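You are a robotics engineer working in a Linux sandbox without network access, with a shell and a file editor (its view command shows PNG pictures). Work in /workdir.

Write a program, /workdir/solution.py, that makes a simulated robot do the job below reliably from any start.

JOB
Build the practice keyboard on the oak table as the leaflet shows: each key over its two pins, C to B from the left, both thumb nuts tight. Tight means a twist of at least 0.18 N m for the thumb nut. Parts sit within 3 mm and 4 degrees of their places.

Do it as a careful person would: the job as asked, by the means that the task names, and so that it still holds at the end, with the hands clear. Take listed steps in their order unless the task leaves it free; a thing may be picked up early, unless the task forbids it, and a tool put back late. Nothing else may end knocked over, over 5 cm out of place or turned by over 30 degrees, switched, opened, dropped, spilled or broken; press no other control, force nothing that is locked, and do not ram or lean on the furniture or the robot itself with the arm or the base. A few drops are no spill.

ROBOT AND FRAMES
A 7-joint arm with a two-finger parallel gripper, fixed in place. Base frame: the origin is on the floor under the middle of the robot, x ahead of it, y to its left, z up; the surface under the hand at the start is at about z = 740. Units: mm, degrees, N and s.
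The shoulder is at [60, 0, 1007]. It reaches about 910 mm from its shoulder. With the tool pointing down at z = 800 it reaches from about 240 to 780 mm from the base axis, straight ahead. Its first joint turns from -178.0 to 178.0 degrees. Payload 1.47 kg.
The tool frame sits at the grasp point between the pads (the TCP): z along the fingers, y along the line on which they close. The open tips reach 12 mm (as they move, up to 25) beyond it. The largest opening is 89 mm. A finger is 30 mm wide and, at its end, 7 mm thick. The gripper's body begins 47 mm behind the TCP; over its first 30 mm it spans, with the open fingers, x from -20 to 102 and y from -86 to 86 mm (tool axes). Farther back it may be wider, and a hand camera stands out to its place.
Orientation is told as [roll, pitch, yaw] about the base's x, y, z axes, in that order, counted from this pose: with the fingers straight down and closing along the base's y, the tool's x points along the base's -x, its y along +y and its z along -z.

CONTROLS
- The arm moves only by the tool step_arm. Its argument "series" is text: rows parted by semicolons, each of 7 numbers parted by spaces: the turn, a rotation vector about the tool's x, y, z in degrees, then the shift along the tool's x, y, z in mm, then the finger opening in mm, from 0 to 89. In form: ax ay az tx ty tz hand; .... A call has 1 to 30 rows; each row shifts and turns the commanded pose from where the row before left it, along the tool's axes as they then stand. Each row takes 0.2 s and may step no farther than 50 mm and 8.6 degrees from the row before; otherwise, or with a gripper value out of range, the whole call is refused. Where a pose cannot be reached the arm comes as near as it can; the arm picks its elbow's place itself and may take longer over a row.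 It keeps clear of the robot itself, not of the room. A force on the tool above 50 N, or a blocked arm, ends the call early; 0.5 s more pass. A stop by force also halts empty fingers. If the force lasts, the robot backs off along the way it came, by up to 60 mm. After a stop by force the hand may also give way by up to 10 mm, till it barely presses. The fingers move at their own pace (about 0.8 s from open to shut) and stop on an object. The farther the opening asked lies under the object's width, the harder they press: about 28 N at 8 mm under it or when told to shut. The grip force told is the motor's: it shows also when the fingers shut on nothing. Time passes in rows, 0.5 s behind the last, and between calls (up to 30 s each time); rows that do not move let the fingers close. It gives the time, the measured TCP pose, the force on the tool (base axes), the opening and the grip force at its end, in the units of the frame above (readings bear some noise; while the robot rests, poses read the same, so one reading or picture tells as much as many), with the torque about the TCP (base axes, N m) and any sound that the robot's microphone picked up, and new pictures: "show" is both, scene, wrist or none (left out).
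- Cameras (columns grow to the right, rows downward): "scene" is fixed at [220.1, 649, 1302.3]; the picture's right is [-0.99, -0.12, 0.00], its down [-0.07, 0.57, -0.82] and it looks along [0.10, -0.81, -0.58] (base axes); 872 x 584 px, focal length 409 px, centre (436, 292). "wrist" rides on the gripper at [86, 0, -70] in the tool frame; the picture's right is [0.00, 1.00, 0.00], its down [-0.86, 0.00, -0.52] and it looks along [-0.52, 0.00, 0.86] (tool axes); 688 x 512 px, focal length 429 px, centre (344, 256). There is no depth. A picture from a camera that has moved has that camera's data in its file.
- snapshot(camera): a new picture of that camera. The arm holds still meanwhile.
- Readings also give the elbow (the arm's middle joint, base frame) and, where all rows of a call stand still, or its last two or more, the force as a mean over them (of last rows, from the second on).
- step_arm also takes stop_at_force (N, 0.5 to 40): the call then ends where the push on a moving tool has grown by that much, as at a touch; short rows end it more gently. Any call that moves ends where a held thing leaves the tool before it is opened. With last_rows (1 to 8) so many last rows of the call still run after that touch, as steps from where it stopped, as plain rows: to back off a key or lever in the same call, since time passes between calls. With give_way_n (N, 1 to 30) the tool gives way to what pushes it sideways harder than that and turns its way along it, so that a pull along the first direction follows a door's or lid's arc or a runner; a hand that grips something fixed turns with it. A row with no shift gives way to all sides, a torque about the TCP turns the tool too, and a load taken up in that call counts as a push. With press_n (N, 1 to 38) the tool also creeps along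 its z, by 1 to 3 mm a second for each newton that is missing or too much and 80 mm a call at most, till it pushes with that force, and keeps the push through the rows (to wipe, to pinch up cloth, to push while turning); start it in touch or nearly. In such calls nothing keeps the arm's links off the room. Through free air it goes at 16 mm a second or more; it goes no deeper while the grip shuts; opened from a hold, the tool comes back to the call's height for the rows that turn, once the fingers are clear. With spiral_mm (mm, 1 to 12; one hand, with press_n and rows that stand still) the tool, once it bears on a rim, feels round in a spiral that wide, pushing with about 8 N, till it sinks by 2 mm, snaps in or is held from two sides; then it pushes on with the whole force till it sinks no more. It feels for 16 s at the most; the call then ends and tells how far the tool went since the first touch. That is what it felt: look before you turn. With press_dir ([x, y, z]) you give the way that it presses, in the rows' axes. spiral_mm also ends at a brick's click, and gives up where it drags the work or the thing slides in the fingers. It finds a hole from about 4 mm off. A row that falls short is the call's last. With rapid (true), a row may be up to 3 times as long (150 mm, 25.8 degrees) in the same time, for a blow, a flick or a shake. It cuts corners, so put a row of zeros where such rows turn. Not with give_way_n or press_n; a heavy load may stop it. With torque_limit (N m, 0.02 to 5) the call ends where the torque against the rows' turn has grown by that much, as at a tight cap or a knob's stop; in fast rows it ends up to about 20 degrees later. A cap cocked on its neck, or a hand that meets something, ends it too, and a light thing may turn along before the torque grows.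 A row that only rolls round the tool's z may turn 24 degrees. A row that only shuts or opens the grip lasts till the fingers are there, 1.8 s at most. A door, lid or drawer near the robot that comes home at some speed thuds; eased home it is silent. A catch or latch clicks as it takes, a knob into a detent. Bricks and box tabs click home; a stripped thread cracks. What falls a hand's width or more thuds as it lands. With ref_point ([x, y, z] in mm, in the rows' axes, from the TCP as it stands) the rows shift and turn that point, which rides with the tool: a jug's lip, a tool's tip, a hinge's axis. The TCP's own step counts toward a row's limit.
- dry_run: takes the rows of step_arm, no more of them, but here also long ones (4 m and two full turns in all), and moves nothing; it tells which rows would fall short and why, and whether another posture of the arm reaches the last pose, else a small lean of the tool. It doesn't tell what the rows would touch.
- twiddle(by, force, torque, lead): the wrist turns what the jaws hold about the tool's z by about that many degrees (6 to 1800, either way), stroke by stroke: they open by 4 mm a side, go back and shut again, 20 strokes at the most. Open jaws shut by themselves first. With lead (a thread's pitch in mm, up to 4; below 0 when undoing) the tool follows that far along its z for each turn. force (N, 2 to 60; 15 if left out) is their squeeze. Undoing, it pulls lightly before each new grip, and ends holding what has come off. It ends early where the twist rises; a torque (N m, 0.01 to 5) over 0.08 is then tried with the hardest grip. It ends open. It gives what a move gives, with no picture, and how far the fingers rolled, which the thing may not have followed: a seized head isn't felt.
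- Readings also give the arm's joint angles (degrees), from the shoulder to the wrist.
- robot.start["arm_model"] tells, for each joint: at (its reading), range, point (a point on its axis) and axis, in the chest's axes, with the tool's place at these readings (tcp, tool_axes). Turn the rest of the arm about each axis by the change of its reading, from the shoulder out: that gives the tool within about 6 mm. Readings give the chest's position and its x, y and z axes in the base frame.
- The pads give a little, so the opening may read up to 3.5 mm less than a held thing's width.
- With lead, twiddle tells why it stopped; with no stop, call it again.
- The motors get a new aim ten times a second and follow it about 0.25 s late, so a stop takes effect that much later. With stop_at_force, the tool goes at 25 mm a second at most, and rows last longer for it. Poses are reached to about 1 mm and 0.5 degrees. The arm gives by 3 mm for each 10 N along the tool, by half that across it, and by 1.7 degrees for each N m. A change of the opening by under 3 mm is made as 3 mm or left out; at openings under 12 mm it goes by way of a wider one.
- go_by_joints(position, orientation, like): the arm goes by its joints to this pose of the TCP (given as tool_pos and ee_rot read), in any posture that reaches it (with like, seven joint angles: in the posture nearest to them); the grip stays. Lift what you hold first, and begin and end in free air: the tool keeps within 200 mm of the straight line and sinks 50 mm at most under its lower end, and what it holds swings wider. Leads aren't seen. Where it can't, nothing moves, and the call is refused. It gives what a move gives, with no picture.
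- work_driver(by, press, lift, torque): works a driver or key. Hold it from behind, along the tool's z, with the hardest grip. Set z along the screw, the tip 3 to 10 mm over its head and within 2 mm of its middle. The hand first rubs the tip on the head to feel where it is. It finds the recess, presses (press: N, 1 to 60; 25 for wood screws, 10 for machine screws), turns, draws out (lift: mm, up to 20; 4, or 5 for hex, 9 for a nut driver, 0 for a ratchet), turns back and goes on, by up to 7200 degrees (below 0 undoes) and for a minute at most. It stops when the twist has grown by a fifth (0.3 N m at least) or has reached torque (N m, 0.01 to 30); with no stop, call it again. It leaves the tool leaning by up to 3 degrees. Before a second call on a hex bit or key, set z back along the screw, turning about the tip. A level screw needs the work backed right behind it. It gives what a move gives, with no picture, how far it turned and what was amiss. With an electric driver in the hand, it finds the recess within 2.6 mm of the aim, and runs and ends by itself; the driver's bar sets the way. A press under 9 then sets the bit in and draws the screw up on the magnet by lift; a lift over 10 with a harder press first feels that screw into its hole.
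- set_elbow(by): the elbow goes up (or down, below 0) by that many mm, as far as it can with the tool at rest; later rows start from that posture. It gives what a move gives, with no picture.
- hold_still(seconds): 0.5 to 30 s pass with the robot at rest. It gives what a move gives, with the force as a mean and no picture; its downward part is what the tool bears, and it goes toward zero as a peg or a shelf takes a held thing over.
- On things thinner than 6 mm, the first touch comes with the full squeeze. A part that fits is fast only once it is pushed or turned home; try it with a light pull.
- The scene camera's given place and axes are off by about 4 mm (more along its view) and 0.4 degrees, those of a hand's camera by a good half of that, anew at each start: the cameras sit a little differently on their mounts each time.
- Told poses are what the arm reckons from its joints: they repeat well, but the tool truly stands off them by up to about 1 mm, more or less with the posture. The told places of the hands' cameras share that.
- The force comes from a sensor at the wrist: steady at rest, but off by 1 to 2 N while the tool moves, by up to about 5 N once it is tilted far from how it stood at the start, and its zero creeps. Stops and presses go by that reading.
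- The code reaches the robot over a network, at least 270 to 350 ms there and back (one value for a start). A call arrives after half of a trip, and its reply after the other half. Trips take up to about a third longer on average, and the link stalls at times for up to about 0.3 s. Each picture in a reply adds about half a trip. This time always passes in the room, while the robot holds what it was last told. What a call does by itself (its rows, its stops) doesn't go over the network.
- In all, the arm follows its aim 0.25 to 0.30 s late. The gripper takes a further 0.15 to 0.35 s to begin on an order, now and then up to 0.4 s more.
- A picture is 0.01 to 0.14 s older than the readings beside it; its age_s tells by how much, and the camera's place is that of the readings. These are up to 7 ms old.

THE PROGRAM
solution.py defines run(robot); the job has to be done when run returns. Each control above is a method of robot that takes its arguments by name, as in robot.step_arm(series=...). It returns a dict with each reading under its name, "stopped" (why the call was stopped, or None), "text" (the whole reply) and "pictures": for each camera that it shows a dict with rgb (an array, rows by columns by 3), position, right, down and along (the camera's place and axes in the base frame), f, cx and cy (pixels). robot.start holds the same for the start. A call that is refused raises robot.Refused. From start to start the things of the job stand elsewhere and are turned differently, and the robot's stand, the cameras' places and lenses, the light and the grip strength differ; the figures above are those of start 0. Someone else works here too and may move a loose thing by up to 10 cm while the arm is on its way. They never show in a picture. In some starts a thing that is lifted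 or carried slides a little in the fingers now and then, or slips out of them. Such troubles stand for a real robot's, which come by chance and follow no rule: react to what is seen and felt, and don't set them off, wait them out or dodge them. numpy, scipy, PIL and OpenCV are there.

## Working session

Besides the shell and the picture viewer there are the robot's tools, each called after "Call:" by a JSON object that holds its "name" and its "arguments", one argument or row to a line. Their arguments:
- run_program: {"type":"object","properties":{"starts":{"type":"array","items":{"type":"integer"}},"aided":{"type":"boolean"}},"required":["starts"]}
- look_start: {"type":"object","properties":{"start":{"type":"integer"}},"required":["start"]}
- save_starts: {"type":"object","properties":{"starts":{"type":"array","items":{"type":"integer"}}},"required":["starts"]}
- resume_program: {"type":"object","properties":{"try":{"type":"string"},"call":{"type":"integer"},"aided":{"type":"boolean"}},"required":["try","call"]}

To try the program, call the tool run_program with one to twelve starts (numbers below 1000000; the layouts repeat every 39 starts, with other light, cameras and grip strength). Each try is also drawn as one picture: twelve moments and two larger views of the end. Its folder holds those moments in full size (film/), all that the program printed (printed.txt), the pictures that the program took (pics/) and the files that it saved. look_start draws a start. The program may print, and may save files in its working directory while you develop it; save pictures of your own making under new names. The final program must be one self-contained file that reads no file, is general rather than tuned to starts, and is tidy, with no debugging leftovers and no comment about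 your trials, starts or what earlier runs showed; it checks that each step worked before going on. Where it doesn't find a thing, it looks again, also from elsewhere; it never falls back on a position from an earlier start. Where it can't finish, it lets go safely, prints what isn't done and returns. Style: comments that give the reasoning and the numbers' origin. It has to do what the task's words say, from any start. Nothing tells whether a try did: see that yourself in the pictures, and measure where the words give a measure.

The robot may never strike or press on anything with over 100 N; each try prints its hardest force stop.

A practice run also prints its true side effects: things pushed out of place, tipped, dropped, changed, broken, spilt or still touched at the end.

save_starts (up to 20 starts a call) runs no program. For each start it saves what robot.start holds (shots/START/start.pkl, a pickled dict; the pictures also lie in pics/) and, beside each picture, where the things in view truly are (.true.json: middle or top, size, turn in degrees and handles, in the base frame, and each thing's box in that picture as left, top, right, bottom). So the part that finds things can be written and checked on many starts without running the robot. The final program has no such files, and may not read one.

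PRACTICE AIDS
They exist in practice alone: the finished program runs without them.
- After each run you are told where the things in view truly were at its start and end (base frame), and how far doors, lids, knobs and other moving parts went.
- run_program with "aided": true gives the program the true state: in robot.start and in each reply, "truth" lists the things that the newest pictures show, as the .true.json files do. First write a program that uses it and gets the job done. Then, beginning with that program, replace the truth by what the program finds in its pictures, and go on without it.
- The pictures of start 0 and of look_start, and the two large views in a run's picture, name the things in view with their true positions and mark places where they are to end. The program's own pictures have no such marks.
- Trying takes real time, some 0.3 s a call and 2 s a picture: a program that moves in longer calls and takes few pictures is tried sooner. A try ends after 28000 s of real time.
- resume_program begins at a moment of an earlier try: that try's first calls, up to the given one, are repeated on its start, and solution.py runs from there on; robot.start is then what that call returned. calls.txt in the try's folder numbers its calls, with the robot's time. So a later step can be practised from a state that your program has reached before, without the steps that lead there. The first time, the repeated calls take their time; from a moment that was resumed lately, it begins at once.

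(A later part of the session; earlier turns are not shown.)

```bash
cd /workdir; cat src/d_vision.py
```

```text
# ---------------------------------------------------------------- seeing

def sample(image, uv):
    """Colours at pixel positions of any array shape (pixel centres lie at +0.5)."""
    flat = (uv.reshape(-1, 2) - .5).astype(np.float32)
    padded = np.pad(flat, ((0, -len(flat) % 512), (0, 0))).reshape(-1, 512, 2)
    out = cv2.remap(image, padded, None, cv2.INTER_LINEAR, borderMode=cv2.BORDER_REPLICATE)
    return out.reshape(-1, *image.shape[2:])[:len(flat)].reshape(*uv.shape[:-1], *image.shape[2:])


def camera_pose(picture):
    u, _, v = np.linalg.svd(np.array([picture['right'], picture['down'], picture['along']]).T)
    T = np.eye(4)
    T[:3, :3], T[:3, 3] = u @ v, picture['position']
    return T


class Camera:
    """The hand camera's place on the tool as told, the correction for how it really sits, and its white balance."""

    def __init__(self, picture, tool):
        self.on_tool = inv(tool) @ camera_pose(picture)
        self.correction, self.gain = np.eye(4), np.ones(3, np.float32)

    def balance(self, views, frame):
        """Take out the colour cast.  The front felt never glares; in plain light its colours are 1 : 1.65 : 1.17."""
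        gain = np.array([1, 1.65, 1.17]) / tint(views, frame, grid(pose(z=19), np.arange(-130, -88, 8),
                                                                  np.arange(-70, 71, 10)).reshape(-1, 3))
        self.gain = (gain / gain.min()).astype(np.float32)


class View:
    def __init__(self, picture, opening, camera):
        self.image = picture['rgb'].astype(np.float32)
        self.f, self.centre = picture['f'], np.array([picture['cx'], picture['cy']])
        self.camera, self.told = camera, camera_pose(picture)
        self.tool = self.told @ inv(camera.on_tool)
        self.clear = np.zeros(self.image.shape[:2], np.uint8)
        self.clear[3:-3, 3:-3] = 1
        # Each finger hides the outline of a pad that widens into a knuckle.
        tip, inner = tip_length(opening), opening / 2
        for side in (-1, 1):
            for thick, start, end, half in ((8, 1, -24, 16), (14, -19, -46, 16), (60, -46, -62, 20)):
                self.hide(apply(self.tool, box(-half, half, side * inner, side * (inner + thick),
                                               tip + start, tip + end)))

    def hide(self, corners):
        """Leave out the part of the picture that this convex thing fills."""
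        fill = np.linspace(corners[:, None], corners[None], 12).reshape(-1, 3)
        fill = fill[(fill - self.eye[:3, 3]) @ self.eye[:3, 2] > 5]
        if len(fill):
            cv2.fillConvexPoly(self.clear, cv2.convexHull(np.round(self.project(fill)).astype(np.int32)), 0)

    @cached_property
    def holes(self):
        return find_holes(self)

    @cached_property
    def ridges(self):
        """How clear an edge (0 to 1) runs within a pixel of each place in the picture."""
        slope = np.hypot(*np.gradient(cv2.GaussianBlur(self.image, (0, 0), .8), axis=(0, 1))).max(2)
        return cv2.GaussianBlur(np.clip(slope / 4 - .5, 0, 1) * self.clear, (0, 0), .8)

    @property
    def eye(self):
        return self.told @ self.camera.correction

    def project(self, points, eye=None):
        eye = self.eye if eye is None else eye
        local = (points - eye[:3, 3]) @ eye[:3, :3]
        return local[..., :2] / np.maximum(local[..., 2:], 1.) * self.f + self.centre

    def on_level(self, uv, z):
        """Where the rays through these pixels meet the height z."""
        eye = self.eye
        rays = np.c_[(uv - self.centre) / self.f, np.ones(len(uv))] @ eye[:3, :3].T
        return eye[:3, 3] + rays * (z - eye[2, 3]) / np.minimum(rays[:, 2:], -.05)

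    def sees(self, uv):
        return sample(self.clear, uv) > 0

    def colours(self, points):
        uv = self.project(points)
        return np.minimum(sample(self.image, uv) * self.camera.gain, 255), self.sees(uv)


def grid(T, xs, ys):
    return apply(T, np.stack(np.broadcast_arrays(xs[:, None], ys[None, :], 0.), -1))


def mosaic(views, points):
    """Mean colour of these points over the views, and whether any view shows them."""
    total, count = 0, 0
    for view in views:
        colour, seen = view.colours(points)
        total, count = total + colour * seen[..., None], count + seen
    return total / np.maximum(count, 1)[..., None], count > 0


def outline(shape, T, view):
    """Points on the edges that the view shows of a shape at T, their outward normals in the picture, and tones."""
    spacing = 6 * np.linalg.norm(apply(T, shape.solids[0][0].mean(0)) - view.eye[:3, 3]) / view.f
    pieces = shape.solids + shape.patches
    flat = [view.project(apply(T, corners)).astype(np.float32) for corners, _ in pieces]
    rings = [cv2.convexHull(uv, returnPoints=False)[:, 0] for uv in flat]
    sides = []
    for uv, ring in zip(flat, rings):
        along = uv[np.roll(ring, -1)] - uv[ring]
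        sides.append(np.c_[along[:, 1], -along[:, 0]] / (np.linalg.norm(along, axis=1)[:, None] + 1e-9))
    points, normals, tones, owner = [], [], [], []
    for k, ((corners, tone), ring) in enumerate(zip(pieces, rings)):
        for a, b, normal in zip(corners[ring], corners[np.roll(ring, -1)], sides[k]):
            # Holes are small but tell the most, so they are sampled more densely.
            n = int(np.ceil(np.linalg.norm(b - a) / spacing * (1 if k < len(shape.solids) else 2)))
            points.append(a + (b - a) * (np.arange(n)[:, None] + 1) / (n + 1))
            normals += [normal] * n
            tones += [tone] * n
            owner += [k] * n
    points, normals, tones, owner = np.vstack(points), np.array(normals), np.array(tones), np.array(owner)
    uv = view.project(apply(T, points))
    keep = view.sees(uv + 3 * normals) & view.sees(uv - 3 * normals)
    for k in range(len(shape.solids)):
        hidden = np.all(((uv[:, None] - flat[k][rings[k]]) * sides[k]).sum(2) < 1.5, axis=1)
        keep &= ~(hidden & (owner != k) & (owner < len(shape.solids)))
    return points[keep], normals[keep], tones[keep], owner[keep]


def find_edges(view, uv, normals, tones, reach):
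    """The offset (pixels, outward) and strength of the clearest edge within reach of each point."""
    steps = np.arange(-reach - 1.5, reach + 1.51, .5)
    across = normals[:, ::-1] * [1, -1]
    line = uv[:, None] + steps[:, None] * normals[:, None]
    profile = sum(sample(view.image, line + k * across[:, None]) for k in (-1, 0, 1)) / 3
    drop, steps = profile[:, :-3] - profile[:, 3:], steps[:-3] + .75
    strength = np.where(tones.any(1)[:, None], np.maximum((drop * tones[:, None]).sum(2), 0),
                        np.linalg.norm(drop, axis=2) / 1.5)
    best = (strength * (1 - .3 * (steps / (reach + 1)) ** 2)).argmax(1)
    peak = strength[np.arange(len(uv)), best]
    weight = np.maximum(strength - peak[:, None] / 2, 0) * (abs(steps - steps[best][:, None]) <= 1.5)
    return (weight * steps).sum(1) / (weight.sum(1) + 1e-9), peak


EDGE = 6.   # grey levels across 1.5 pixels; grain and wood figure stay under it
ON_TABLE = np.array([10, 10, 1e-3, 1e-3, 1e-3, 5])


def fit(shape, T, views, leeway=ON_TABLE, reaches=(3, 1.5), calibrate=False):
    """Move a shape from T till its edges lie on those in the views.

    leeway is how far it is expected to be off (shift and turn in its own axes).  With calibrate, the camera's
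    correction is fitted too.  Returns the pose and, for each piece, [edge points in view, those that agree].
    """
    camera = views[0].camera
    leeway = np.r_[leeway, 5, 5, 5, .5, .5, .5] if calibrate else np.asarray(leeway, float)
    start, mount, x = T, camera.correction, np.zeros(len(leeway))

    def state(x):
        return start @ twist(x[:3], x[3:6]), mount @ twist(x[6:9], x[9:]) if calibrate else mount

    def misses(x):
        T, correction = state(x)
        return np.concatenate([((view.project(apply(T, points), view.told @ correction) - target) * normals).sum(1)
                               for view, points, target, normals in matches])

    tally = np.zeros((len(shape.solids + shape.patches), 2))
    for reach in reaches:
        matches, owners, tally = [], [], tally * 0
        for view in views:
            points, normals, tones, owner = outline(shape, T, view)
            if len(points):
                uv = view.project(apply(T, points))
                offset, strength = find_edges(view, uv, normals, tones, reach)
                clear = strength > EDGE
                matches.append((view, points[clear], (uv + offset[:, None] * normals)[clear], normals[clear]))
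                owners += list(owner[clear])
                np.add.at(tally[:, 0], owner, 1)
        if len(owners) < 8:
            return T, tally
        for scale in (reach, reach / 2, .5):
            miss = misses(x)
            J = np.stack([(misses(x + 1e-3 * unit) - miss) / 1e-3 for unit in np.eye(len(x))], 1)
            weight = 1 / (1 + (miss / scale) ** 2)
            x = x - np.linalg.solve(J.T @ (J * weight[:, None]) + np.diag(1 / leeway ** 2),
                                    J.T @ (weight * miss) + x / leeway ** 2)
        T, camera.correction = state(x)
        np.add.at(tally[:, 1], owners, abs(misses(x)) < 1.2)
    return T, tally


def agreement(tally):
    return tally[:, 1].sum() / max(tally[:, 0].sum(), 1)


def find_frame(views):
    """The frame's pose from its front felt, a green patch of 164 by 63, or None."""
    cell = 2.5
    xs, ys = np.arange(-300, 900, cell), np.arange(-800, 900, cell)
    colour, seen = mosaic(views, grid(pose(z=TABLE + 19), xs, ys))
    green = seen & (colour[..., 1] > 1.15 * colour[..., 0] + 5) & (colour[..., 1] > colour[..., 2] + 5)
    best = (.6, None)
    for contour in cv2.findContours(green.astype(np.uint8), cv2.RETR_EXTERNAL, cv2.CHAIN_APPROX_SIMPLE)[0]:
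        corners = cv2.boxPoints(cv2.minAreaRect(contour))[:, ::-1] * cell + [xs[0], ys[0]]
        short, long = sorted((corners[1] - corners[0], corners[2] - corners[1]), key=np.linalg.norm)
        if abs(np.linalg.norm(long) - 164) < 25 and abs(np.linalg.norm(short) - 63) < 20:
            for way in (short, -short):
                guess = pose(*corners.mean(0), TABLE, np.degrees(np.arctan2(way[1], way[0]))) @ pose(x=109.6)
                T, tally = fit(FRAME, guess, views, reaches=(10, 5, 3), leeway=[10, 10, 5, 1e-3, 1e-3, 5])
                best = max(best, (agreement(tally) + .3, T), key=lambda pair: pair[0])
    return None if best[1] is None else pose(*best[1][:2, 3], TABLE, yaw_of(best[1]))


def find_holes(view):
    """Pixels of dark spots that are lighter all round at 5.4 mm: just beyond any hole, just within any part."""
    cell, height, width = .7, *view.clear.shape
    foot = view.eye[:2, 3]
    corners = view.on_level(np.array([[0, 0], [width, 0], [0, height], [width, height]]), 762)[:, :2]
    low, high = np.maximum(corners.min(0), foot - 450), np.minimum(corners.max(0), foot + 450)
    points = grid(pose(z=762), np.arange(low[0], high[0], cell), np.arange(low[1], high[1], cell))
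    colour, seen = view.colours(points)
    light = cv2.GaussianBlur(np.log(colour + 12), (0, 0), 1.2)
    ring = cv2.circle(np.zeros((17, 17), np.uint8), (8, 8), 8, 1)
    depth = (cv2.erode(light, ring) - light).max(2) * cv2.erode(seen.astype(np.uint8), ring)
    found = []
    for i, j in np.argwhere((depth > .15) & (depth == cv2.dilate(depth, np.ones((13, 13))))):
        near = np.s_[max(i - 7, 0):i + 8, max(j - 7, 0):j + 8]
        weight = np.maximum(depth[near] - .2 * depth[i, j], 0)
        found.append((points[near] * weight[..., None]).sum((0, 1)) / weight.sum())
    return view.project(np.reshape(found, (-1, 3)))


class Part:
    def __init__(self, shape, T, score=1.):
        self.shape, self.pose, self.score = shape, T, score

    @property
    def middle(self):
        return apply(self.pose, self.shape.middle)

    @property
    def flat(self):
        """Whether it lies on the bare table with both ends."""
        corners = self.shape.corners
        z, front = apply(self.pose, corners)[:, 2] - corners[:, 2].min(), corners[:, 0] < self.shape.middle[0]
        return max(z[front].min(), z[~front].min()) < TABLE + 6 and abs(self.pose[2, 1]) < .2

    def holds(self, points, margin=0.):
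        """Which of these points lie inside it, or within the margin (one for each of its axes, if need be)."""
        local = apply(inv(self.pose), points)
        return np.any([np.all((local > corners.min(0) - margin) & (local < corners.max(0) + margin), -1)
                       for corners, _ in self.shape.solids], 0)

    def covers(self, points, margin):
        return self.holds(points, np.array([margin, margin, np.inf]))

    @property
    def spine(self):
        shape = self.shape
        return apply(self.pose, [[x, 0, shape.top - 6] for x in np.linspace(shape.front + 8, shape.back - 8, 30)])


def tint(views, T, points):
    """Median colour of these points of a part, or NaN where no view shows them."""
    colours = [c for colour, seen in (view.colours(apply(T, points)) for view in views) for c in colour[seen]]
    return np.median(colours, 0) + 4 if colours else np.full(3, np.nan)


def right_colours(shape, T, views):
    """Colours are compared as ratios, which exposure hardly changes.

    Against red, the table has 0.6 to 0.8 of green and 0.3 to 0.55 of blue, a key's tail over 0.83 and 0.54.
    """
    def along(z, *xs):
        return tint(views, T, [[x, 0, z] for x in xs])

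    if shape.kind in ('white', 'sharp'):
        tail, end = along(18, 10, 18, 26, 34), along(18, 60, 72, 84, 94)
        if not tail[1] > .8 * tail[0] or not tail[2] > .48 * tail[0] or end[1] < max(.79 * end[0], .5 * tail[1]):
            return False
        top = along(shape.height, -35, -45, -55, -65, -75, -85)
        if shape.kind == 'white':
            return top[2] > .8 * top[0] and top[1] > .6 * tail[1]
        return top[2] > .6 * top[0] and top[1] < .9 * tail[1]
    if shape.kind == 'nut':
        top = tint(views, T, circle(0, 8, 14))
        plain = any(seen.all() and np.ptp(colour[:, 0]) < .3 * top[0]
                    for colour, seen in (view.colours(apply(T, circle(0, 8, 14))) for view in views))
        return plain and top[1] > .66 * top[0] and top[2] < 1.02 * top[0] and top[0] > 90
    top = along(shape.height, -70, -45, -20, 20, 45, 70)
    return top[1] < .6 * top[0] if shape.kind == 'rail' else top[2] > .8 * top[0]


def dot_miss(shape, T, views):
    """How far (degrees) the hue of a white key's dot is from this key's; white and the grey letter add no hue."""
    disc = np.vstack([shape.dot, (shape.dot + shape.dot.mean(0)) / 2])
    colours = np.vstack([colour[seen] for colour, seen in (view.colours(apply(T, disc)) for view in views)])
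    if len(colours) < 12:
        return 180.
    r, g, b = colours.mean(0) / tint(views, T, [[x, 0, 18] for x in (-50, -70, -90, -105, -115)])
    return abs(wrap(np.degrees(np.arctan2(np.sqrt(3) * (g - b), 2 * r - g - b)) - shape.hue))


def confirm(shape, T, views, reaches=(3, 1.5)):
    """The part, if the views bear out a shape lying about at T; else None."""
    T, tally = fit(shape, T, views, reaches=reaches)
    solids, holes = tally[:len(shape.solids)], tally[len(shape.solids):]
    if solids[:, 0].min() < 8 or holes[:, 0].sum() < 4 or not right_colours(shape, T, views):
        return None
    score = min(agreement(solids), (solids[:, 1] / solids[:, 0]).min() + .2, agreement(holes) + .25)
    if shape.kind == 'white':
        score -= dot_miss(shape, T, views) / 150
    # A block has its holes on both faces; only its sloping nose tells which is up.
    if shape is BLOCK and agreement(fit(rolled(BLOCK, 2), T, views)[1][:1]) > agreement(solids) + .06:
        shape = rolled(BLOCK, 2)
    return Part(shape, T, score) if score > (.7 if shape.kind in ('nut', 'rail') else .5) else None


def sits(shape, goal, view):
    """Whether the view, taken from over the back of the frame, shows the part seated at goal."""
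    T, tally = fit(shape, goal, [view], [.7, .4, .5, .2, .3, .4], (4, 2))
    if agreement(tally[:len(shape.solids)]) < .5 or np.linalg.norm((T - goal)[:2, 3]) > 2.5:
        return False
    if shape.kind not in ('white', 'sharp'):
        return True
    # A key caught on its neighbour stands high in front, where the slanting view then shows it too far forward.
    y, front, plain = (shape.dot[:, 1].mean(), -148.5, -110) if shape.kind == 'white' else (0, -90.5, -70)
    own, inside, outside = (tint([view], goal, [[x, y + d, shape.height] for d in (-2, 0, 2)])
                            for x in (plain, front + 4.5, front - 7))
    return np.linalg.norm(outside - own) > 2 * np.linalg.norm(inside - own) + 20


def find_parts(views, frame):
    """The parts that lie the right way up on the table.  Holes at the right distance suggest them."""
    found, holes = [], [view.holes for view in views]
    for shapes, z in (([SHARP, *WHITE_KEYS.values()], 18), ([BLOCK], 32), ([RAIL], 14), ([NUT], 14)):
        spots = np.vstack([view.on_level(uv, TABLE + z) for view, uv in zip(views, holes)])
        spots = spots[~Part(BOARD, frame).covers(spots, 0), :2]
        spots = spots[~np.tril(np.linalg.norm(spots[:, None] - spots, axis=2) < 2, -1).any(1)]
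        first, last = shapes[0].holes[0], shapes[0].holes[-1]
        apart = np.linalg.norm(spots[:, None] - spots, axis=2)
        for i, j in np.argwhere(abs(apart - (last - first)) <= min(last - first, 3)):
            way = spots[j] - spots[i]
            T = pose(*(spots[i] + spots[j]) / 2, TABLE, np.degrees(np.arctan2(way[1], way[0])))
            T = T @ pose(-(first + last) / 2)
            if any(part.shape in shapes and part.score > .75 and abs(part.pose - T)[:3, 3].max() < 4
                   for part in found):
                continue
            near = [view for view in views
                    if view.colours(apply(T, [[x, 0, z] for x in (shapes[-1].front, 0, shapes[-1].back)]))[1].any()]
            for shape in shapes if near else ():
                if right_colours(shape, T, near) and (shape.kind != 'white' or dot_miss(shape, T, near) < 60):
                    found += filter(None, [confirm(shape, T, near, (4, 2, 1.5))])
    parts = []
    for part in sorted(found, key=lambda part: (part.shape is NUT, -part.score)):
        if not any(other.covers(part.spine, 2).any() for other in parts):
            parts.append(part)
    return parts


def straight_edges(views):
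    """The ends of straight, roughly level edges that stand clear of the table, triangulated from the views."""
    slopes = [np.stack(np.gradient(cv2.GaussianBlur(view.image, (0, 0), 1), axis=(1, 0)), -1) for view in views]
    heights = TABLE + np.array([(a, b) for a, b in product(np.arange(-6, 110, 2.), repeat=2) if abs(a - b) < 50])
    edges = []
    for view in views:
        lines = [cv2.createLineSegmentDetector().detect(channel.astype(np.uint8))[0]
                 for channel in (view.image[..., 0], view.image[..., 2])]
        for ends in np.vstack([found for found in lines if found is not None]).reshape(-1, 2, 2) + .5:
            if np.linalg.norm(ends[1] - ends[0]) < 45 or not view.sees(np.linspace(*ends, 5)).all():
                continue
            # Try all heights for the two ends: at the right ones every view has the same change of colour there.
            a, b = (view.on_level(np.tile(end, (len(heights), 1)), z[:, None]) for end, z in zip(ends, heights.T))
            points, changes = np.linspace(a, b, 12)[1:-1], []
            for other, slope in zip(views, slopes):
                uv = other.project(points)
                across = (uv[-1] - uv[0])[:, ::-1] * [1, -1] / np.linalg.norm(uv[-1] - uv[0], axis=1)[:, None]
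                change = sum(sample(np.ascontiguousarray(slope[..., k]), uv) * across[:, k, None] for k in (0, 1))
                changes.append(change * other.sees(uv)[..., None])
            own = changes[views.index(view)]
            match = sum(np.minimum((change * own).sum(2) / ((own ** 2).sum(2) + 4), 1.2) for change in changes).mean(0)
            best = match.argmax()
            if match[best] > 2 and heights[best].mean() > TABLE + 8:
                edges.append(np.array([a[best], b[best]]))
    return edges


def askew(way, frame):
    """The angle between a direction and the nearest of the frame's axes."""
    return abs((np.degrees(np.arctan2(way[1], way[0])) - yaw_of(frame) + 45) % 90 - 45)


def likeness(shape, T, tally, views):
    """How well a fitted shape, lying any way up, accounts for what the views show."""
    solids, patches = tally[:len(shape.solids)], tally[len(shape.solids):]
    r, g, b = tint(views, T, [[x, 0, shape.top] for x in (-12, 10, 18, 26, 34, 60)])
    if not {'rail': g < .6 * r, 'block': b > .8 * r}.get(shape.kind, g > .8 * r and b > .48 * r):
        return 0.
    score = min(agreement(solids), ((solids[:, 1] + 2) / (solids[:, 0] + 4)).min() + .3)
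    if patches[:, 0].sum() > 10:
        score += .4 * (agreement(patches) - .5)
    if shape.kind == 'white':   # the ivory on its top is bluer than the wood under it
        blue = []
        for z, way in ((18, 1), (0, -1)):
            face = T @ shape.turn @ pose(-70, 0, z)
            facing = [view for view in views if way * apply(inv(face), view.eye[:3, 3])[2] > 50]
            r, _, b = tint(facing, face, [[x, 0, 0] for x in range(-45, 40, 5)])
            blue.append(way * (b / r - .72))
        score += np.clip(blue, -.1, .1)[~np.isnan(blue)].sum()
    return score


def poses_along(shape, edges, views):
    """Poses that lay an upper edge of the shape along one of these edges, the likeliest first."""
    guesses, slides = [], np.arange(shape.front + 20, shape.back - 20, 3.)
    for edge, turn, side in product(edges, (0, 180), (-.5, .5)):
        T = edge @ pose(yaw=turn) @ pose(0, side * shape.width, -shape.top)
        hits, count = np.zeros(len(slides)), 100.
        for view in views:
            uv = view.project(apply(T, outline(shape, T, view)[0] - slides[:, None, None] * [1, 0, 0]))
            if uv.size:
                hits, count = hits + sample(view.ridges, uv).sum(1), count + view.sees(uv).sum(1)
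        guesses.append(((hits / count).max(), T @ pose(-slides[(hits / count).argmax()])))
    return [T for _, T in sorted(guesses, key=lambda guess: -guess[0])]


def find_fallen(views, wanted, known, frame):
    """Long parts that lie any way up, on the table or on other things; wanted tells how many of each shape.

    Edges that belong to nothing known suggest them.  On the frame only what lies askew is told from the rest.
    """
    def accounted_for(points, margin, parts=known):
        on_frame = Part(BOARD, frame).covers(points, 6).mean() > .8 and askew(points[-1] - points[0], frame) < 2.5
        return on_frame or any(part.holds(points, margin).mean() > .6 for part in parts)

    edges, options, found = [], [], []
    for ends in sorted(straight_edges(views), key=lambda ends: -np.linalg.norm(ends[1] - ends[0])):
        repeated = any(abs(apply(inv(edge), ends) * [0, 1, .5]).max() < 2 for edge in edges)
        if not repeated and not accounted_for(np.linspace(*ends, 10), np.array([5, 3, 12])):
            dx, dy, dz = ends[1] - ends[0]
            edges.append(pose(*ends.mean(0), *np.degrees([np.arctan2(dy, dx), -np.arctan2(dz, np.hypot(dx, dy))])))
    # The rail is the same upside down.
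    for shape in (rolled(shape, quarters) for shape in wanted for quarters in range(2 if shape is RAIL else 4)):
        guesses = [T for T in poses_along(shape, edges[:30], views) if not accounted_for(Part(shape, T).spine, 0)]
        for T in guesses[:8]:
            T, tally = fit(shape, T, views, [10, 5, 8, 5, 4, 3], (6, 3, 1.5))
            part = Part(shape, T, likeness(shape, T, tally, views))
            if part.score > .65 and tally[:, 0].sum() > 150 and part.spine[:, 2].min() > TABLE:
                options.append(part)
    for part in sorted(options, key=lambda part: -part.score):
        if sum(other.shape.upright is part.shape.upright for other in found) < wanted[part.shape.upright] \
                and not accounted_for(part.spine, 0) and not accounted_for(part.spine, np.array([0, 5, 20]), found):
            if part.flat:
                level = pose(*part.pose[:2, 3], TABLE, yaw_of(part.pose)) @ part.shape.rest
                part.pose = fit(part.shape, level, views)[0]
            # The rail's ends are alike; with the outer one as its back it is easier to reach.
            if part.shape.upright is RAIL and abs(wrap(yaw_of(part.pose) - bearing(part.middle))) > 90:
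                part.pose = part.pose @ pose(yaw=180)
            found.append(part)
    return found


def find_leaflet(views, frame):
    """The middle of the leaflet's lower edge: 443 mm of white paper that begin behind the frame."""
    best, xs, ys = (-np.inf, None), np.arange(110, 420, 3.), np.arange(-600, 600, 5.)
    colour, _ = mosaic(views, grid(frame @ pose(z=3), np.arange(-200, 720, 3.), np.arange(-750, 750, 3.)))
    paper = np.clip(colour.min(2) / (colour.max(2) + 20), .4, .75).astype(np.float32)
    for yaw in range(-30, 31):
        strip = sample(paper, (grid(pose(yaw=yaw), xs, ys)[..., 1::-1] + [750, 200]) / 3 + .5)
        step = cv2.blur(strip[3:] - strip[:-3], (89, 2), borderType=cv2.BORDER_CONSTANT)
        i, j = np.unravel_index(step.argmax(), step.shape)
        best = max(best, (step[i, j], frame @ pose(yaw=yaw) @ pose(xs[i] + 3, ys[j])), key=lambda b: b[0])
    return best[1] if best[0] > .08 else None
```

```bash
cd /workdir; cat src/e_plan.py; sed -n 1,300p src/f_job.py
```

```text
# ---------------------------------------------------------------- room to move

def hand_points(opening):
    """Points on the outside of the fingers, knuckles, camera and wrist, in the tool's axes."""
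    tip, inner = tip_length(opening), opening / 2
    fingers = [[x, side * (inner + out), tip - up] for x in np.linspace(-15, 15, 5) for side in (-1, 1)
               for out, up in ((0, 0), (3.5, 0), (7, 0), (7, 10), (10, 20), (12, 35))]
    return np.vstack([fingers, box(-20, 20, -inner - 42, inner + 42, tip - 50, -100), box(60, 105, -25, 25, -47, -100),
                      box(-65, -30, -20, 20, -90, -150), box(-50, 50, -50, 50, -150, -280)])


def part_points(shape):
    corners = np.vstack([corners for corners, _ in shape.solids])
    (_, right, _), (_, left, _) = corners.min(0), corners.max(0)
    return np.array([[x, y, 0] for x in np.linspace(shape.front, shape.back, 12) for y in (right, left)])


def gap_to(part, points):
    """About how far the points stay from a part; below zero inside it."""
    local, gaps = apply(inv(part.pose), points), []
    for corners, _ in part.shape.solids:
        low = [*corners.min(0)[:2], -np.inf]
        gaps.append(np.maximum(low - local, local - corners.max(0)).max(-1).min())
    return min(gaps)


def gap_to_leaflet(leaflet, points):
    x, y, z = apply(inv(leaflet), points).reshape(-1, 3).T
    return np.max([abs(y) - 222, z - 268, .512 * z - .859 * x, x - 175], 0).min()


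def arc_of(T):
    """A tool pose as radius, bearing, height, the wrist's turn against the bearing, lean and side lean."""
    yaw, pitch, roll = Rotation.from_matrix(T[:3, :3] * [1, -1, -1]).as_euler('ZYX', degrees=True)
    toward = bearing(T[:2, 3])
    return np.array([radius(T[:2, 3]), toward, T[2, 3], wrap(yaw - toward), -pitch, roll])


def stages(arcs):
    """The poses at these arcs.  A swing must stay within 200 mm of its chord, so a long one is made in two."""
    return [hand_pose(*polar(r, toward), z, toward + wrist, lean, side) for a, b in zip(arcs, arcs[1:])
            for r, toward, z, wrist, lean, side in np.linspace(a, b, int(abs(b[1] - a[1]) / 75) + 2)[1:]]


def blend(start, end):
    """Poses along the straight way, at most 10 mm and 3 degrees apart."""
    shift, turn = end[:3, 3] - start[:3, 3], turn_of(inv(start) @ end)
    n = int(max(np.linalg.norm(shift) / 10, np.linalg.norm(turn) / 3)) + 1
    return [twist(shift * k / n, (0, 0, 0)) @ start @ twist((0, 0, 0), turn * k / n) for k in range(1, n + 1)]


class Grasp(namedtuple('Grasp', 'tool width opening side', defaults=[0])):
    """The tool's pose on a part, the part's width there, the opening round it, and the hand's sideways lean."""

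    @property
    def eased(self):
        """The pose for letting go.  The pads tip a part by all their lean or by none of it; half is taken back."""
        return pose(roll=-self.side / 2) @ self.tool


@cache
def any_grasps(shape):
    """Grasps that will do to move a part, the deep and upright ones near its middle first.

    Leaning the hand adds up to 150 mm of reach.  Beyond 30 degrees sideways the upper finger would miss a key.
    """
    options = []
    for corners, _ in shape.solids:
        (front, right, bottom), (back, left, top) = corners.min(0), corners.max(0)
        edges = [np.linspace([front, y, top], [back, y, top], int(back - front)) for y in (right, left)]
        leans = [(lean, side, 20) for lean in (0, 15, 30, 45) for side in range(-30, 31, 5)] + [(0, 0, 7), (15, 0, 9)]
        for x, turn, (lean, side, depth) in product(
                np.linspace(front + 11, back - 11, int(back - front) // 20 + 1), (0, 180), leans):
            # Leaning sideways, the fingers straddle the part's upper 9 mm.
            opening = (left - right) * np.cos(np.radians(side)) + 9 * np.sin(np.radians(abs(side))) + 8
            tool = pose(x, (left + right) / 2, top - 4.5, roll=side) @ hand_pose(0, 0, 0, turn, lean)
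            fingers = hand_points(opening)
            tool = tool @ pose(z=(apply(tool, fingers)[:, 2].min() - max(bottom + 1.5, top - depth)) / -tool[2, 2])
            # Both pads have to cover 10 mm of a top edge.
            covered = min(((abs(p[:, 0]) < 15) & (p[:, 2] < tip_length(opening) - 2.5)).sum()
                          for p in (apply(inv(tool), edge) for edge in edges))
            if covered >= 10 and gap_to(Part(shape, np.eye(4)), apply(tool, fingers)) > 1:
                options.append((3 * abs(side) + lean + abs(x) / 3 + 20 - depth, Grasp(tool, left - right, opening, side)))
    return [grasp for _, grasp in sorted(options, key=lambda option: option[0])]


def slanting_grasp(shape):
    """A grasp with the fingers leaning 45 degrees toward the back end.  Leaning the other way, they hold it on end."""
    return min((grasp for grasp in any_grasps(shape) if not grasp.side and grasp.tool[0, 2] > .7),
               key=lambda grasp: abs(grasp.tool[0, 3]))


# ---------------------------------------------------------------- the job

Hold = namedtuple('Hold', 'places tips opening pins lowest')
# places: where along the part the fingers go; they then pass between the rows of pins and leave the holes in view.
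# tips: the fingertips' height over the part's underside.  opening: round the part, to take it and to leave it.
# pins: the top of what the part goes over.  lowest: the fingertips stay above the neighbours, whose top this is.
HOLDS = {'white': Hold((-26, 23), 7, 20, PIN_TOP, KEY_TOP),
         'sharp': Hold((-26, 23), 7, 20, PIN_TOP, KEY_TOP),
         'block': Hold((37,), 20, 35, STUD_TOP, KEY_TOP),
         'rail': Hold((20,), 6, 22, STUD_TOP, KEY_TOP + 12),
         'nut': Hold((0,), 3, 35, STUD_TOP, NUT_SEAT)}
CARRY = 96.         # a carried part's underside over the table, clear of the studs
LOOK_OPENING = 50.  # leaves a part in view between the fingers
# Holes leave about 0.7 mm of play, and the hand is off by about as much: after a miss it tries the next millimetre.
NUDGES = [pose(x, y) for x, y in sorted(product(range(-2, 3), repeat=2), key=np.linalg.norm)[:13]]
TWIST, LEAST_TWIST = .27, .21   # N m: the job asks for 0.18
PITCH = 1.          # the studs are M6
IN_HAND = np.array([10, .5, 3, .5, 3, .3])   # the pads leave a part free only to slide and tip between them


class Job:
    def __init__(self, robot):
        self.robot, self.arm = robot, Arm(robot)
        self.camera = Camera(robot.start['pictures']['wrist'], self.arm.at)
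        self.frame = self.leaflet = None
        self.loose = []     # the parts on the table
        self.built = []     # the parts on the frame
        self.spots = []     # where long parts have lain: known to be bare table
        self.bumps = []     # tool poses at which the fingers have met something
        self.held = None    # the part in the fingers, with its pose on the tool
        self.todo = [list(step) for step in STEPS]

    # ---- moving

    def room(self, points, ignore=None):
        """The least gap between these points and anything known."""
        points = points.reshape(-1, 3)
        gaps = [radius(points.T).min() - 90]
        if self.leaflet is not None:
            gaps.append(gap_to_leaflet(self.leaflet, points) - 5)
        if self.frame is not None:
            gaps += [gap_to(Part(shape, self.frame), points) for shape in (BOARD, PINS)]
        return min(gaps + [gap_to(part, points) for part in self.loose + self.built if part is not ignore])

    def can_reach(self, *poses):
        return all(abs(arc_of(T)[3]) < 168 and self.arm.joints(T) is not None for T in poses)

    def travel(self, goal, opening=None, around=None):
        """Swing to a pose, if need be by way of a higher or nearer arc."""
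        arm = self.arm
        if opening is not None and abs(arm.width - opening) > 3:
            arm.grip(opening)
        body = hand_points(arm.width)
        if self.held:
            body = np.vstack([body, apply(self.held.pose, part_points(self.held.shape))])
        start, end = arc_of(arm.aim), arc_of(goal)
        start[3] = np.clip(start[3], -165, 165)
        routes = [[start, end]] + [[start, (start + end) / 2 + [0, 0, up, 0, 0, 0], end] for up in (0, 30)]
        for up, r in product((10, 80, 200), (650, 570, 490, 410, 330)):
            z = max(start[2], end[2]) + up
            routes.append([start, np.r_[r, start[1], z, start[3:]], np.r_[r, end[1], z, end[3:]], end])
        ends = np.array([apply(T, body) for T in (arm.forward(arm.angles)[0], goal)])
        for route in routes:
            poses = stages(route)
            angles = [arm.joints(T) for T in poses]
            if any(q is None for q in angles):
                continue
            way = np.array([apply(T, body) for a, b in zip([arm.angles] + angles, angles) for T in arm.path(a, b)])
            if self.room(way) > min(14, self.room(ends) - 1) and way[..., 2].min() > ends[..., 2].min() - 10 \
                    and (around is None or gap_to(around, way) > 0):
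                break
        else:
            raise Trouble('there is no free way for the hand')
        for T, q in zip(poses, angles):
            self.arrive(T, arm.swing(T, q))

    def arrive(self, goal, stopped):
        if stopped or np.linalg.norm((self.arm.at - goal)[:3, 3]) > 8:
            raise Trouble(stopped or 'the arm has fallen short')

    def move(self, goal, step=15, opening=None):
        self.arrive(goal, self.arm.line(goal, step, opening))

    def feel(self, goal, step, force):
        """Move straight and gently.  False if something was in the way."""
        return not self.arm.line(goal, step, stop_at_force=force)

    # ---- looking

    def look(self):
        view = View(self.robot.snapshot(camera='wrist')['pictures']['wrist'], self.arm.width, self.camera)
        if self.leaflet is not None:
            view.hide(apply(self.leaflet, LEAFLET))
        return view

    def overlook(self, r, toward):
        """A picture straight down from r.  Farther out the hand goes higher, to pass over the leaflet."""
        T = hand_pose(0, 0, 0, toward, np.interp(r, (400, 450, 700, 790), (22, 31, 31, 50)))
        T[:3, 3] = np.r_[polar(r, toward), np.interp(r, (380, 600), (1100, 1170))] \
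            - T[:3, :3] @ self.camera.on_tool[:3, 3]
        self.travel(T, 89)
        return self.look()

    def look_round(self, attempt=0):
        """Two arcs of overlapping pictures that cover the table on both sides of the frame."""
        shift, near, far = ((0, 390, 690), (12, 480, 780), (-12, 340, 600))[attempt % 3]
        toward = bearing(self.frame[:2, 3]) + shift
        return [self.overlook(far, toward + turn) for turn in (-42, -14, 14, 42)] \
            + [self.overlook(near, toward + turn) for turn in (58, 29, 0, -29, -58)]

    def look_at(self, point):
        """Renew what is known of the table round a point, with views from four sides."""
        r, aside = radius(point), np.degrees(120 / max(radius(point), 340))
        self.update([self.overlook(np.clip(r + out, 340, 780), bearing(point) + turn)
                     for out, turn in ((-30, -aside), (100, 0), (-30, aside), (-130, 0))])

    def survey(self):
        """Find the frame, learn how the camera sits, and find the leaflet and the parts."""
        views = []
        for r, toward in [(420, b) for b in (15, 50, -20, 85, -55)] + [(690, b) for b in range(-50, 100, 28)]:
            views.append(self.overlook(r, toward))
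            self.frame = find_frame(views)
            if self.frame is not None:
                break
        else:
            raise Trouble('the frame is not to be seen')
        views += self.look_round()
        self.camera.balance(views, self.frame)
        self.leaflet = find_leaflet(views, self.frame)
        if self.leaflet is None:
            raise Trouble('the leaflet is not to be seen')
        for view in views:
            view.hide(apply(self.leaflet, LEAFLET))
        self.calibrate(views)
        self.update(views)
        if self.missing():
            self.update(views + self.look_round(1))

    def missing(self):
        """How many parts of each shape are still needed and not known to lie on the table."""
        return Counter(place.shape for step in self.todo for place in step) \
            - Counter(part.shape.upright for part in self.loose)

    def calibrate(self, views):
        """Views of the felts from all sides show how the camera sits; those from where keys go in place the frame."""
        close = []
        for x, y, z, yaw in ((-30, -20, 180, -100), (-30, 20, 180, 100), (0, 45, 120, 0), (0, -45, 120, 0)):
            self.travel(self.frame @ hand_pose(x, y, z, yaw), 89)
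            close.append(self.look())
        leeway = [10, 10, 1, 1e-3, 1e-3, 5]
        frame, tally = fit(FRAME, self.frame, views + close, leeway, (20, 10, 5, 3, 1.5), calibrate=True)
        frame, tally = fit(FRAME, frame, close[2:], leeway, (2, 1.5))
        if agreement(tally) < .7:
            raise Trouble('the frame cannot be measured')
        self.frame = frame

    def update(self, views):
        """Take the parts that these views show in place of those remembered there."""
        found = [part for part in find_parts(views, self.frame) if part.shape is NUT
                 or Part(part.shape, fit(part.shape, part.pose, views, [10, 5, 4, 1, 2, 3], (4, 2))[0]).flat]
        for part in self.loose:
            if any(other.covers(part.spine, 2).mean() > .3 for other in found):
                continue
            if not any(view.colours(part.spine)[1].all() for view in views):
                found.append(part)
            elif part.flat and not part.shape.quarters:   # a hole may have been at the rim of the picture
                found += filter(None, [confirm(part.shape, part.pose, views)])
        self.loose = found
        wanted = {shape: count for shape, count in self.missing().items() if shape is not NUT}
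        if wanted:
            self.loose += find_fallen(views, wanted, self.loose + self.built, self.frame)

    # ---- taking a part

    def clearance(self, T, opening, part):
        """The room for the fingers round a part; 3 mm less for each time that they have met something there."""
        bumps = sum(np.linalg.norm((T - bump)[:3, 3]) < 10 and abs(T[:3, 1] @ bump[:3, 1]) > .95 for bump in self.bumps)
        return min(self.room(apply(T, hand_points(opening)), part), 10) - 3 * bumps

    def upright_grasp(self, part, ignore=None):
        """A grasp with which the part can be set in, or None."""
        hold, width, options = HOLDS[part.shape.kind], part.shape.width, []
        turns = {'rail': (0, 180), 'nut': range(0, 360, 30)}.get(part.shape.kind, (0,))
        for (rank, x), turn in product(enumerate(hold.places), turns):
            tool = pose(yaw=turn) @ hand_pose(x, 0, hold.tips + tip_length(width), 0)
            T = part.pose @ tool
            gap = self.clearance(T, hold.opening, ignore or part)
            if gap > -.5 and self.can_reach(T, raised(T, CARRY)):
                # Close beside a neighbour the fingers open 3 mm less.
                grasp = Grasp(tool, width, hold.opening - 3 * (gap < 3))
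                options.append((min(gap, 5) - rank - abs(arc_of(T)[3]) / 200, grasp))
        return max(options, key=lambda option: option[0])[1] if options else None

    def can_take(self, part, grasp, ignore=None):
        T = part.pose @ grasp.tool
        return self.clearance(T, grasp.opening, ignore or part) > 1 \
            and apply(T, hand_points(grasp.opening))[:, 2].min() > TABLE + .5 \
            and self.can_reach(T, raised(T, 40), T @ pose(z=-CARRY))

    def ready(self, part, ignore=None):
        """Whether a part can be dealt with where it lies: taken to be set in or, if it has fallen over, righted."""
        if part.shape.quarters:
            return part.flat and self.can_take(part, slanting_grasp(part.shape), ignore)
        return part.flat and bool(self.upright_grasp(part, ignore))

    def free_spots(self, part, ready=True):
        """Poses in which the part can lie on the table (ready, and with reach to spare), the nearest first."""
        shape = part.shape
        places = [spot @ pose(yaw=turn) @ pose(-shape.middle[0]) @ shape.rest
                  for spot, turn in product(self.spots, (0, 180))]
        places = [T for T in places if self.room(apply(T, part_points(shape)), part) > 3
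                  and (not ready or all(self.ready(Part(shape, pose(x) @ T), part) for x in (0, 8)))]
        return sorted(places, key=lambda T: np.linalg.norm(Part(shape, T).spine - part.spine))

    def take(self, part, grasp):
        """Look closely and grip."""
        shape = part.shape
        self.travel(part.pose @ grasp.tool @ pose(z=-CARRY), LOOK_OPENING)
        seen, tally = fit(shape, part.pose, [self.look()], reaches=(12, 6, 3, 1.5))
        if agreement(tally) < .6 or not shape.quarters and agreement(tally[len(shape.solids):]) < .4:
            raise Trouble(f'the {shape.name} is not where it was')
        part.pose = seen
        self.close_on(part, grasp)
        self.loose.remove(part)
        if shape.kind in ('white', 'sharp', 'block') and part.flat:
            self.spots.append(pose(*part.middle[:2], TABLE, yaw_of(part.pose)))

    def close_on(self, part, grasp):
        arm, T = self.arm, part.pose @ grasp.tool
        self.move(T @ pose(z=-50), opening=grasp.opening)
        self.move(T @ pose(z=-36))
        if not self.feel(T, 3, 5) and np.linalg.norm((arm.at - T)[:3, 3]) > 3:
            self.bumps.append(T)
            raise Trouble(f'the fingers met something at the {part.shape.name}')
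        arm.grip(0)
        if not grasp.width - 4 < arm.width < max(grasp.width + 3, grasp.opening - 2):
            raise Trouble(f'the {part.shape.name} is not in the fingers')
        self.held = Part(part.shape, inv(grasp.tool))

    def lift(self):
        self.move(raised(self.arm.aim, 40))
        self.move(self.arm.aim @ pose(z=40 - CARRY))

    def put_down(self, place):
        """Lower the held part the last few millimetres on to the table, and leave it."""
        arm = self.arm
        self.feel(raised(place, -2) @ inv(self.held.pose), 2, 3)
        arm.grip(arm.width + 8)
        self.held = None
        self.move(arm.aim @ pose(z=-CARRY))

    def carry_to(self, place):
        T = place @ inv(self.held.pose)
        self.travel(raised(T, CARRY))
        self.move(raised(T, 25))

    def lay_aside(self):
        """Lay the held part on the nearest free spot, where it is ready if possible.  Returns it as it lies."""
        part = Part(self.held.shape, self.arm.at @ self.held.pose)
        for place in self.free_spots(part) + self.free_spots(part, False):
            T = place @ inv(self.held.pose)
            if self.room(apply(T, hand_points(self.arm.width + 8))) > 1 \
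                    and self.can_reach(T, raised(T, CARRY), T @ pose(z=-CARRY)):
                self.carry_to(place)
                self.put_down(place)
                self.loose.append(Part(part.shape, place))
                return self.loose[-1]
        raise Trouble(f'there is no room to lay the {part.shape.name} down')

    def standing_room(self, part):
        """A pose on end for a fallen part, in which the hand can leave it and take it again from its top side."""
        upright = part.shape.upright
        tools = inv(part.shape.turn) @ slanting_grasp(part.shape).tool, slanting_grasp(upright).tool
        options = []
        for spot, along, yaw in product(self.spots, (-70, 0, 70), range(0, 360, 45)):
            foot = apply(spot, [along, 0, 0])
            stand = pose(*foot, yaw, 90) @ pose(-upright.back, 0, -upright.top / 2)
            poses = [T for tool in tools for T in (stand @ tool, raised(stand @ tool, CARRY),
                                                   stand @ tool @ pose(z=-CARRY))]
            # Best is far from other things, from the ends of the arm's reach, and from the mast on its left.
            wrists = [(apply(T, [0, 0, -270]), arc_of(T)[3]) for T in poses]
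            strain = max(abs(radius(p) - 480) + abs(turn) / 2 + 4 * max(bearing(p) - 60, 0) for p, turn in wrists)
            if self.room(foot, part) > 15:
                options.append((strain - min(self.room(foot, part), 150), stand, poses))
        for _, stand, poses in sorted(options, key=lambda option: option[0]):
            if self.room(np.array([apply(T, hand_points(45)) for T in poses]), part) > 15 and self.can_reach(*poses):
                return stand
        raise Trouble(f'there is no room to turn the {upright.name} over')

    def turn_over(self, part):
        """Right a fallen part.  The fingers cannot lay it on a side that they hold, so it is stood on end between."""
        upright, stand = part.shape.upright, self.standing_room(part)
        self.take(part, slanting_grasp(part.shape))
        self.lift()
        self.carry_to(stand @ inv(part.shape.turn))
        self.put_down(stand @ inv(part.shape.turn))
        grasp = slanting_grasp(upright)
        self.travel(stand @ grasp.tool @ pose(z=-CARRY), around=Part(POLE, pose(*apply(stand, upright.middle)[:2], TABLE)))
        self.close_on(Part(upright, stand), grasp)
        self.move(raised(self.arm.aim, CARRY))
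```

```bash
cd /workdir; sed -n 300,600p src/f_job.py
```

```text
        self.move(raised(self.arm.aim, CARRY))
        self.look_at(self.lay_aside().middle)

    def plan_shift(self, part):
        """How to get a part to a spot where it is ready, or at least flat: a grasp, the spot, whether to drag it."""
        carry, places = None, self.free_spots(part) + ([] if part.flat else self.free_spots(part, False))
        for grasp in any_grasps(part.shape) if places else ():
            if not self.can_take(part, grasp):
                continue
            T, hand = part.pose @ grasp.tool, hand_points(grasp.opening)
            body = np.vstack([hand, apply(inv(grasp.tool), part_points(part.shape))])
            needed = min(5, self.room(apply(T, body), part) - 1)
            for place in places:
                end = place @ grasp.eased
                if self.room(apply(end, hand), part) < 3 or not self.can_reach(end, raised(end, CARRY)):
                    continue
                # Drawn over the table it cannot fall; but turned far, its end would sweep unknown ground.
                way = blend(raised(T, 4), raised(end, 4))
                if part.flat and abs(wrap(yaw_of(place) - yaw_of(part.pose))) < 45 and self.can_reach(*way[::4]) \
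                        and self.room(np.array([apply(step, body) for step in way]), part) > needed:
                    return grasp, place, True
                carry = carry or (grasp, place, False)
            if carry:
                break
        return carry

    def shift(self, part):
        """Move a part that is not ready to a better spot."""
        plan = self.plan_shift(part)
        if plan is None:
            raise Trouble(f'the {part.shape.name} cannot be reached')
        grasp, place, drag = plan
        self.take(part, grasp)
        self.held.pose = inv(grasp.eased)
        if drag:
            self.move(raised(self.arm.aim, 4))
            if not self.feel(raised(place @ grasp.eased, 4), 10, 8):
                raise Trouble(f'the {part.shape.name} met something on its way')
        else:
            self.lift()
            self.carry_to(place)
        self.put_down(place)
        self.loose.append(Part(part.shape, place))
        self.look_at(self.loose[-1].middle)

    def at_hand(self, shape):
        """The nearest part of this shape that can be taken upright, with the grasp; or None."""
        for part in sorted(self.loose, key=lambda part: radius(part.middle)):
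            grasp = part.shape is shape and part.flat and self.upright_grasp(part)
            if grasp:
                return part, grasp
        return None

    def distance(self, shape):
        """Zero for a part that lies ready; else how far out the nearest of its shape is."""
        if self.at_hand(shape):
            return 0
        return min((radius(part.middle) for part in self.loose if part.shape is shape), default=np.inf)

    def fetch(self, shape):
        """End with a part of this shape upright in the fingers.  What has fallen on other things goes first."""
        for _ in range(8):
            stray = [part for part in self.loose if not part.flat and self.plan_shift(part)]
            parts = [part for part in self.loose if part.shape.upright is shape]
            choice = self.at_hand(shape)
            if choice and not stray:
                self.take(*choice)
                return self.lift()
            if not stray + parts:
                break
            part = stray[0] if stray else min(parts, key=lambda part: (part.shape.quarters > 0, radius(part.middle)))
            if self.ready(part):
                self.turn_over(part)
            else:
                self.shift(part)
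        raise Trouble(f'no {shape.name} lies ready')

    # ---- setting it in

    def measure(self):
        """Learn how the part sits in the fingers now."""
        view, shape, best = self.look(), self.held.shape, (0, None)
        for slide in (0, -6, 6, -12, 12):
            T, tally = fit(shape, view.tool @ self.held.pose @ pose(slide), [view], IN_HAND, (16, 8, 4, 2))
            best = max(best, (min(agreement(tally), agreement(tally[len(shape.solids):])), T), key=lambda b: b[0])
            if best[0] > .6:
                break
        if best[0] < .4:
            raise Trouble(f'the {shape.name} cannot be made out in the fingers')
        self.held.pose = inv(view.tool) @ best[1]

    def measuring_pose(self, goal):
        """High over goal, and askew, so that no edge on the frame can be taken for one of the held part."""
        return raised(goal, TABLE + CARRY - goal[2, 3]) @ inv(self.held.pose) @ pose(yaw=12)

    def come_over(self, goal):
        """Bring the held part to just over the pins.  Returns how far their tops are above goal."""
        height = self.frame[2, 3] + HOLDS[self.held.shape.kind].pins - goal[2, 3]
        if self.arm.aim[2, 3] < self.measuring_pose(goal)[2, 3] - 5:
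            self.move(raised(self.arm.aim, self.measuring_pose(goal)[2, 3] - self.arm.aim[2, 3]), 8)
        self.move(self.measuring_pose(goal))
        self.measure()
        self.move(raised(goal, height + 14) @ inv(self.held.pose))
        for gap in (7, 2.5):   # each step corrects the one before
            self.move(raised(goal, height + gap) @ inv(self.held.pose), 2)
        return height

    def lower(self, T, height, above):
        """Lower the held part from over its pins till the tool is that far above T.  False if it stays on them."""
        arm = self.arm
        if self.feel(raised(T, max(height - 4, above)), 1, 3) and self.feel(raised(T, above), 2, 3.5):
            return True
        # A stud can stop a part twice: at its tip and at the end of its thread.  Keys would tip in the fingers.
        for _ in range(3 if self.held.shape.kind in ('block', 'rail', 'nut') else 0):
            if arm.at[2, 3] < T[2, 3] + above + 1.5:
                break
            arm.spiral()
        return arm.at[2, 3] < T[2, 3] + above + 1.5

    def touch(self, top):
        """Press the shut fingers on what is under them.  Returns how far above this height they are stopped."""
        arm = self.arm
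        T = raised(arm.aim, top + tip_length(0) - arm.aim[2, 3])
        self.move(raised(T, 30))
        arm.grip(0)
        self.move(raised(T, 20))
        self.feel(raised(T, -6), 2, 6)
        stand = arm.at[2, 3] - T[2, 3]
        self.move(raised(T, 30))
        return stand

    def seated(self, shape, goal):
        """Check a part that has just been left: a key by sight, the others by a push on their top."""
        if shape.kind in ('block', 'rail'):
            return abs(self.touch(goal[2, 3] + shape.height)) < 3
        self.move(raised(self.arm.aim, 25))
        self.move(raised(self.arm.aim, 35), opening=89)
        return sits(shape, goal, self.look())

    def set_in(self, goal):
        """Lower the held part over its pins as far as the fingers have room, and let it slide home."""
        arm, shape = self.arm, self.held.shape
        hold = HOLDS[shape.kind]
        for nudge in NUDGES:
            height = self.come_over(nudge @ goal)
            T = nudge @ goal @ inv(self.held.pose)
            x, _, z = apply(inv(self.frame) @ T, hand_points(arm.width)).T
            # Where the part has slid, the fingers may come down over a row of pins.
            over_pins = np.minimum(abs(x), abs(x - 47)) < 5
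            above = max((np.where(over_pins, max(PIN_TOP, hold.lowest), hold.lowest) + 1.5 - z).max(), .5)
            if not self.lower(T, height, above):
                continue
            T = raised(arm.aim, T[2, 3] + above - arm.aim[2, 3])
            arm.through([T] * 3, hold.opening - 2)
            self.held = None
            if self.seated(shape, goal):
                return
            # If it has stuck on the way down, the fingers can take it again where they left it.
            arm.grip(hold.opening - 2)
            self.move(raised(T, 25))
            self.feel(T, 2, 3)
            arm.grip(0)
            if arm.width < shape.width - 4:
                if shape.kind in ('white', 'sharp'):   # it lies lower than the fingertips, so it is down after all
                    return
                raise Trouble(f'the {shape.name} does not sit right and cannot be taken again')
            self.held = Part(shape, inv(T) @ raised(goal, 5))
            self.move(raised(T, 25), 5)
        raise Trouble(f'the {shape.name} does not go over its pins')

    def start_nut(self, goal):
        """Set the held nut on its stud, whose tip enters it by 5 mm before the thread bites."""
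        for nudge in NUDGES:
            height = self.come_over(nudge @ goal)
            if self.lower(nudge @ goal @ inv(self.held.pose), height, height - 4):
                self.feel(raised(self.arm.aim, -5), 1, 4)
                self.arm.grip(HOLDS['nut'].opening)
                nut, self.held = self.arm.at @ self.held.pose, None
                return nut
        raise Trouble('the thumb nut does not go on its stud')

    def screw(self, nut, way, torque, lowest):
        """One run of strokes on a nut, from over its axis.  Returns whether the twist rose to that torque."""
        arm = self.arm
        z = max(arm.aim[2, 3], lowest + HOLDS['nut'].tips + tip_length(NUT.width))
        self.move(hand_pose(*nut[:2, 3], z, yaw_of(arm.aim)))
        return 'torque asked' in (arm.order('twiddle', by=1800 * way, force=15, torque=torque, lead=PITCH * way) or '')

    def tighten(self, nut, seat):
        """Screw a nut down; its six turns take three runs.  A weak grip is asked for less at the end."""
        for torque in [TWIST] * 6 + [LEAST_TWIST] * 2:
            tight = self.screw(nut, 1, torque, seat)
            if self.arm.width < NUT.width:
                raise Trouble('the thumb nut is no longer on its stud')
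            if tight:
                break
        stand = self.touch(seat + NUT.height)
        if stand > 2.5:
            self.unscrew(nut, seat + stand)
            raise Trouble('the thumb nut has jammed on its way down')
        if not tight:
            print('A thumb nut is down, but the fingers slip before it is tight.')

    def unscrew(self, nut, height):
        """End with the nut in the fingers."""
        arm, tool = self.arm, hand_pose(0, 0, HOLDS['nut'].tips + tip_length(NUT.width), 0)
        arm.grip(HOLDS['nut'].opening)
        self.feel(raised(arm.aim, height + tool[2, 3] - arm.aim[2, 3]), 3, 5)
        for _ in range(6):
            self.screw(nut, -1, 3 * TWIST, height)
            if arm.width < NUT.width + 2:
                arm.grip(0)
                self.held = Part(NUT, inv(tool))
                break

    def install(self, place):
        goal = self.frame @ place.pose
        if self.held:
            self.let_go()
        self.fetch(place.shape)
        if place.shape is NUT:   # any turn will do, so the wrist takes the middle of its range
            goal = goal @ pose(yaw=-arc_of(goal @ inv(self.held.pose))[3])
        self.travel(self.measuring_pose(goal))
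        if place.shape is NUT:
            self.tighten(self.start_nut(goal), goal[2, 3])
        else:
            self.set_in(goal)
        self.built.append(Part(place.shape, goal))
        self.rise()

    def rise(self):
        """Draw the hand back along its fingers till it is clear of everything on the table."""
        self.arm.line(self.arm.aim @ pose(z=min(self.arm.aim[2, 3] - TABLE - CARRY - 30, 0)), 15)

    # ---- when something has gone wrong

    def let_go(self):
        """Draw the hand back.  What it still holds is laid on the table."""
        arm = self.arm
        if arm.width < 5:
            self.held = None
        if not self.held:
            arm.grip(min(arm.width + 8, 89))
        self.rise()
        if self.held:
            self.lay_aside()

    def recover(self, shape, attempt):
        """Look again: first where the hand was, then all round, and each time from elsewhere."""
        here = self.arm.at[:2, 3]
        self.let_go()
        self.look_at(here)
        if self.missing()[shape] or attempt > 1:
            self.update(self.look_round(attempt))

    def build(self):
        for step in self.todo:
            failures = Counter()
            while step:
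                # What is out of easy reach or has failed twice waits for the rest of its step, which makes room.
                place = min(step, key=lambda place: (failures[place.name] // 2, self.distance(place.shape)))
                try:
                    self.install(place)
                    step.remove(place)
                except Trouble:
                    failures[place.name] += 1
                    if failures[place.name] == 6:
                        raise
                    for _ in range(3):
                        with suppress(Trouble):
                            self.recover(place.shape, failures[place.name])
                            break

    def withdraw(self):
        """End with empty fingers, well clear.  A part for which there is no spot is set down where the hand is."""
        with suppress(Trouble):
            self.let_go()
        with suppress(Trouble):
            if self.held:
                self.feel(raised(self.arm.aim, TABLE - self.arm.aim[2, 3]), 3, 3)
                self.arm.grip(self.arm.width + 8)
                self.rise()
            self.move(raised(self.arm.aim, 80))


def run(robot):
    job = Job(robot)
    try:
        job.survey()
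        job.build()
        print('The keyboard is built.')
    except Trouble as trouble:
        print(f'Stopped: {trouble}.  Not fitted:', ', '.join(place.name for step in job.todo for place in step))
    job.withdraw()
```

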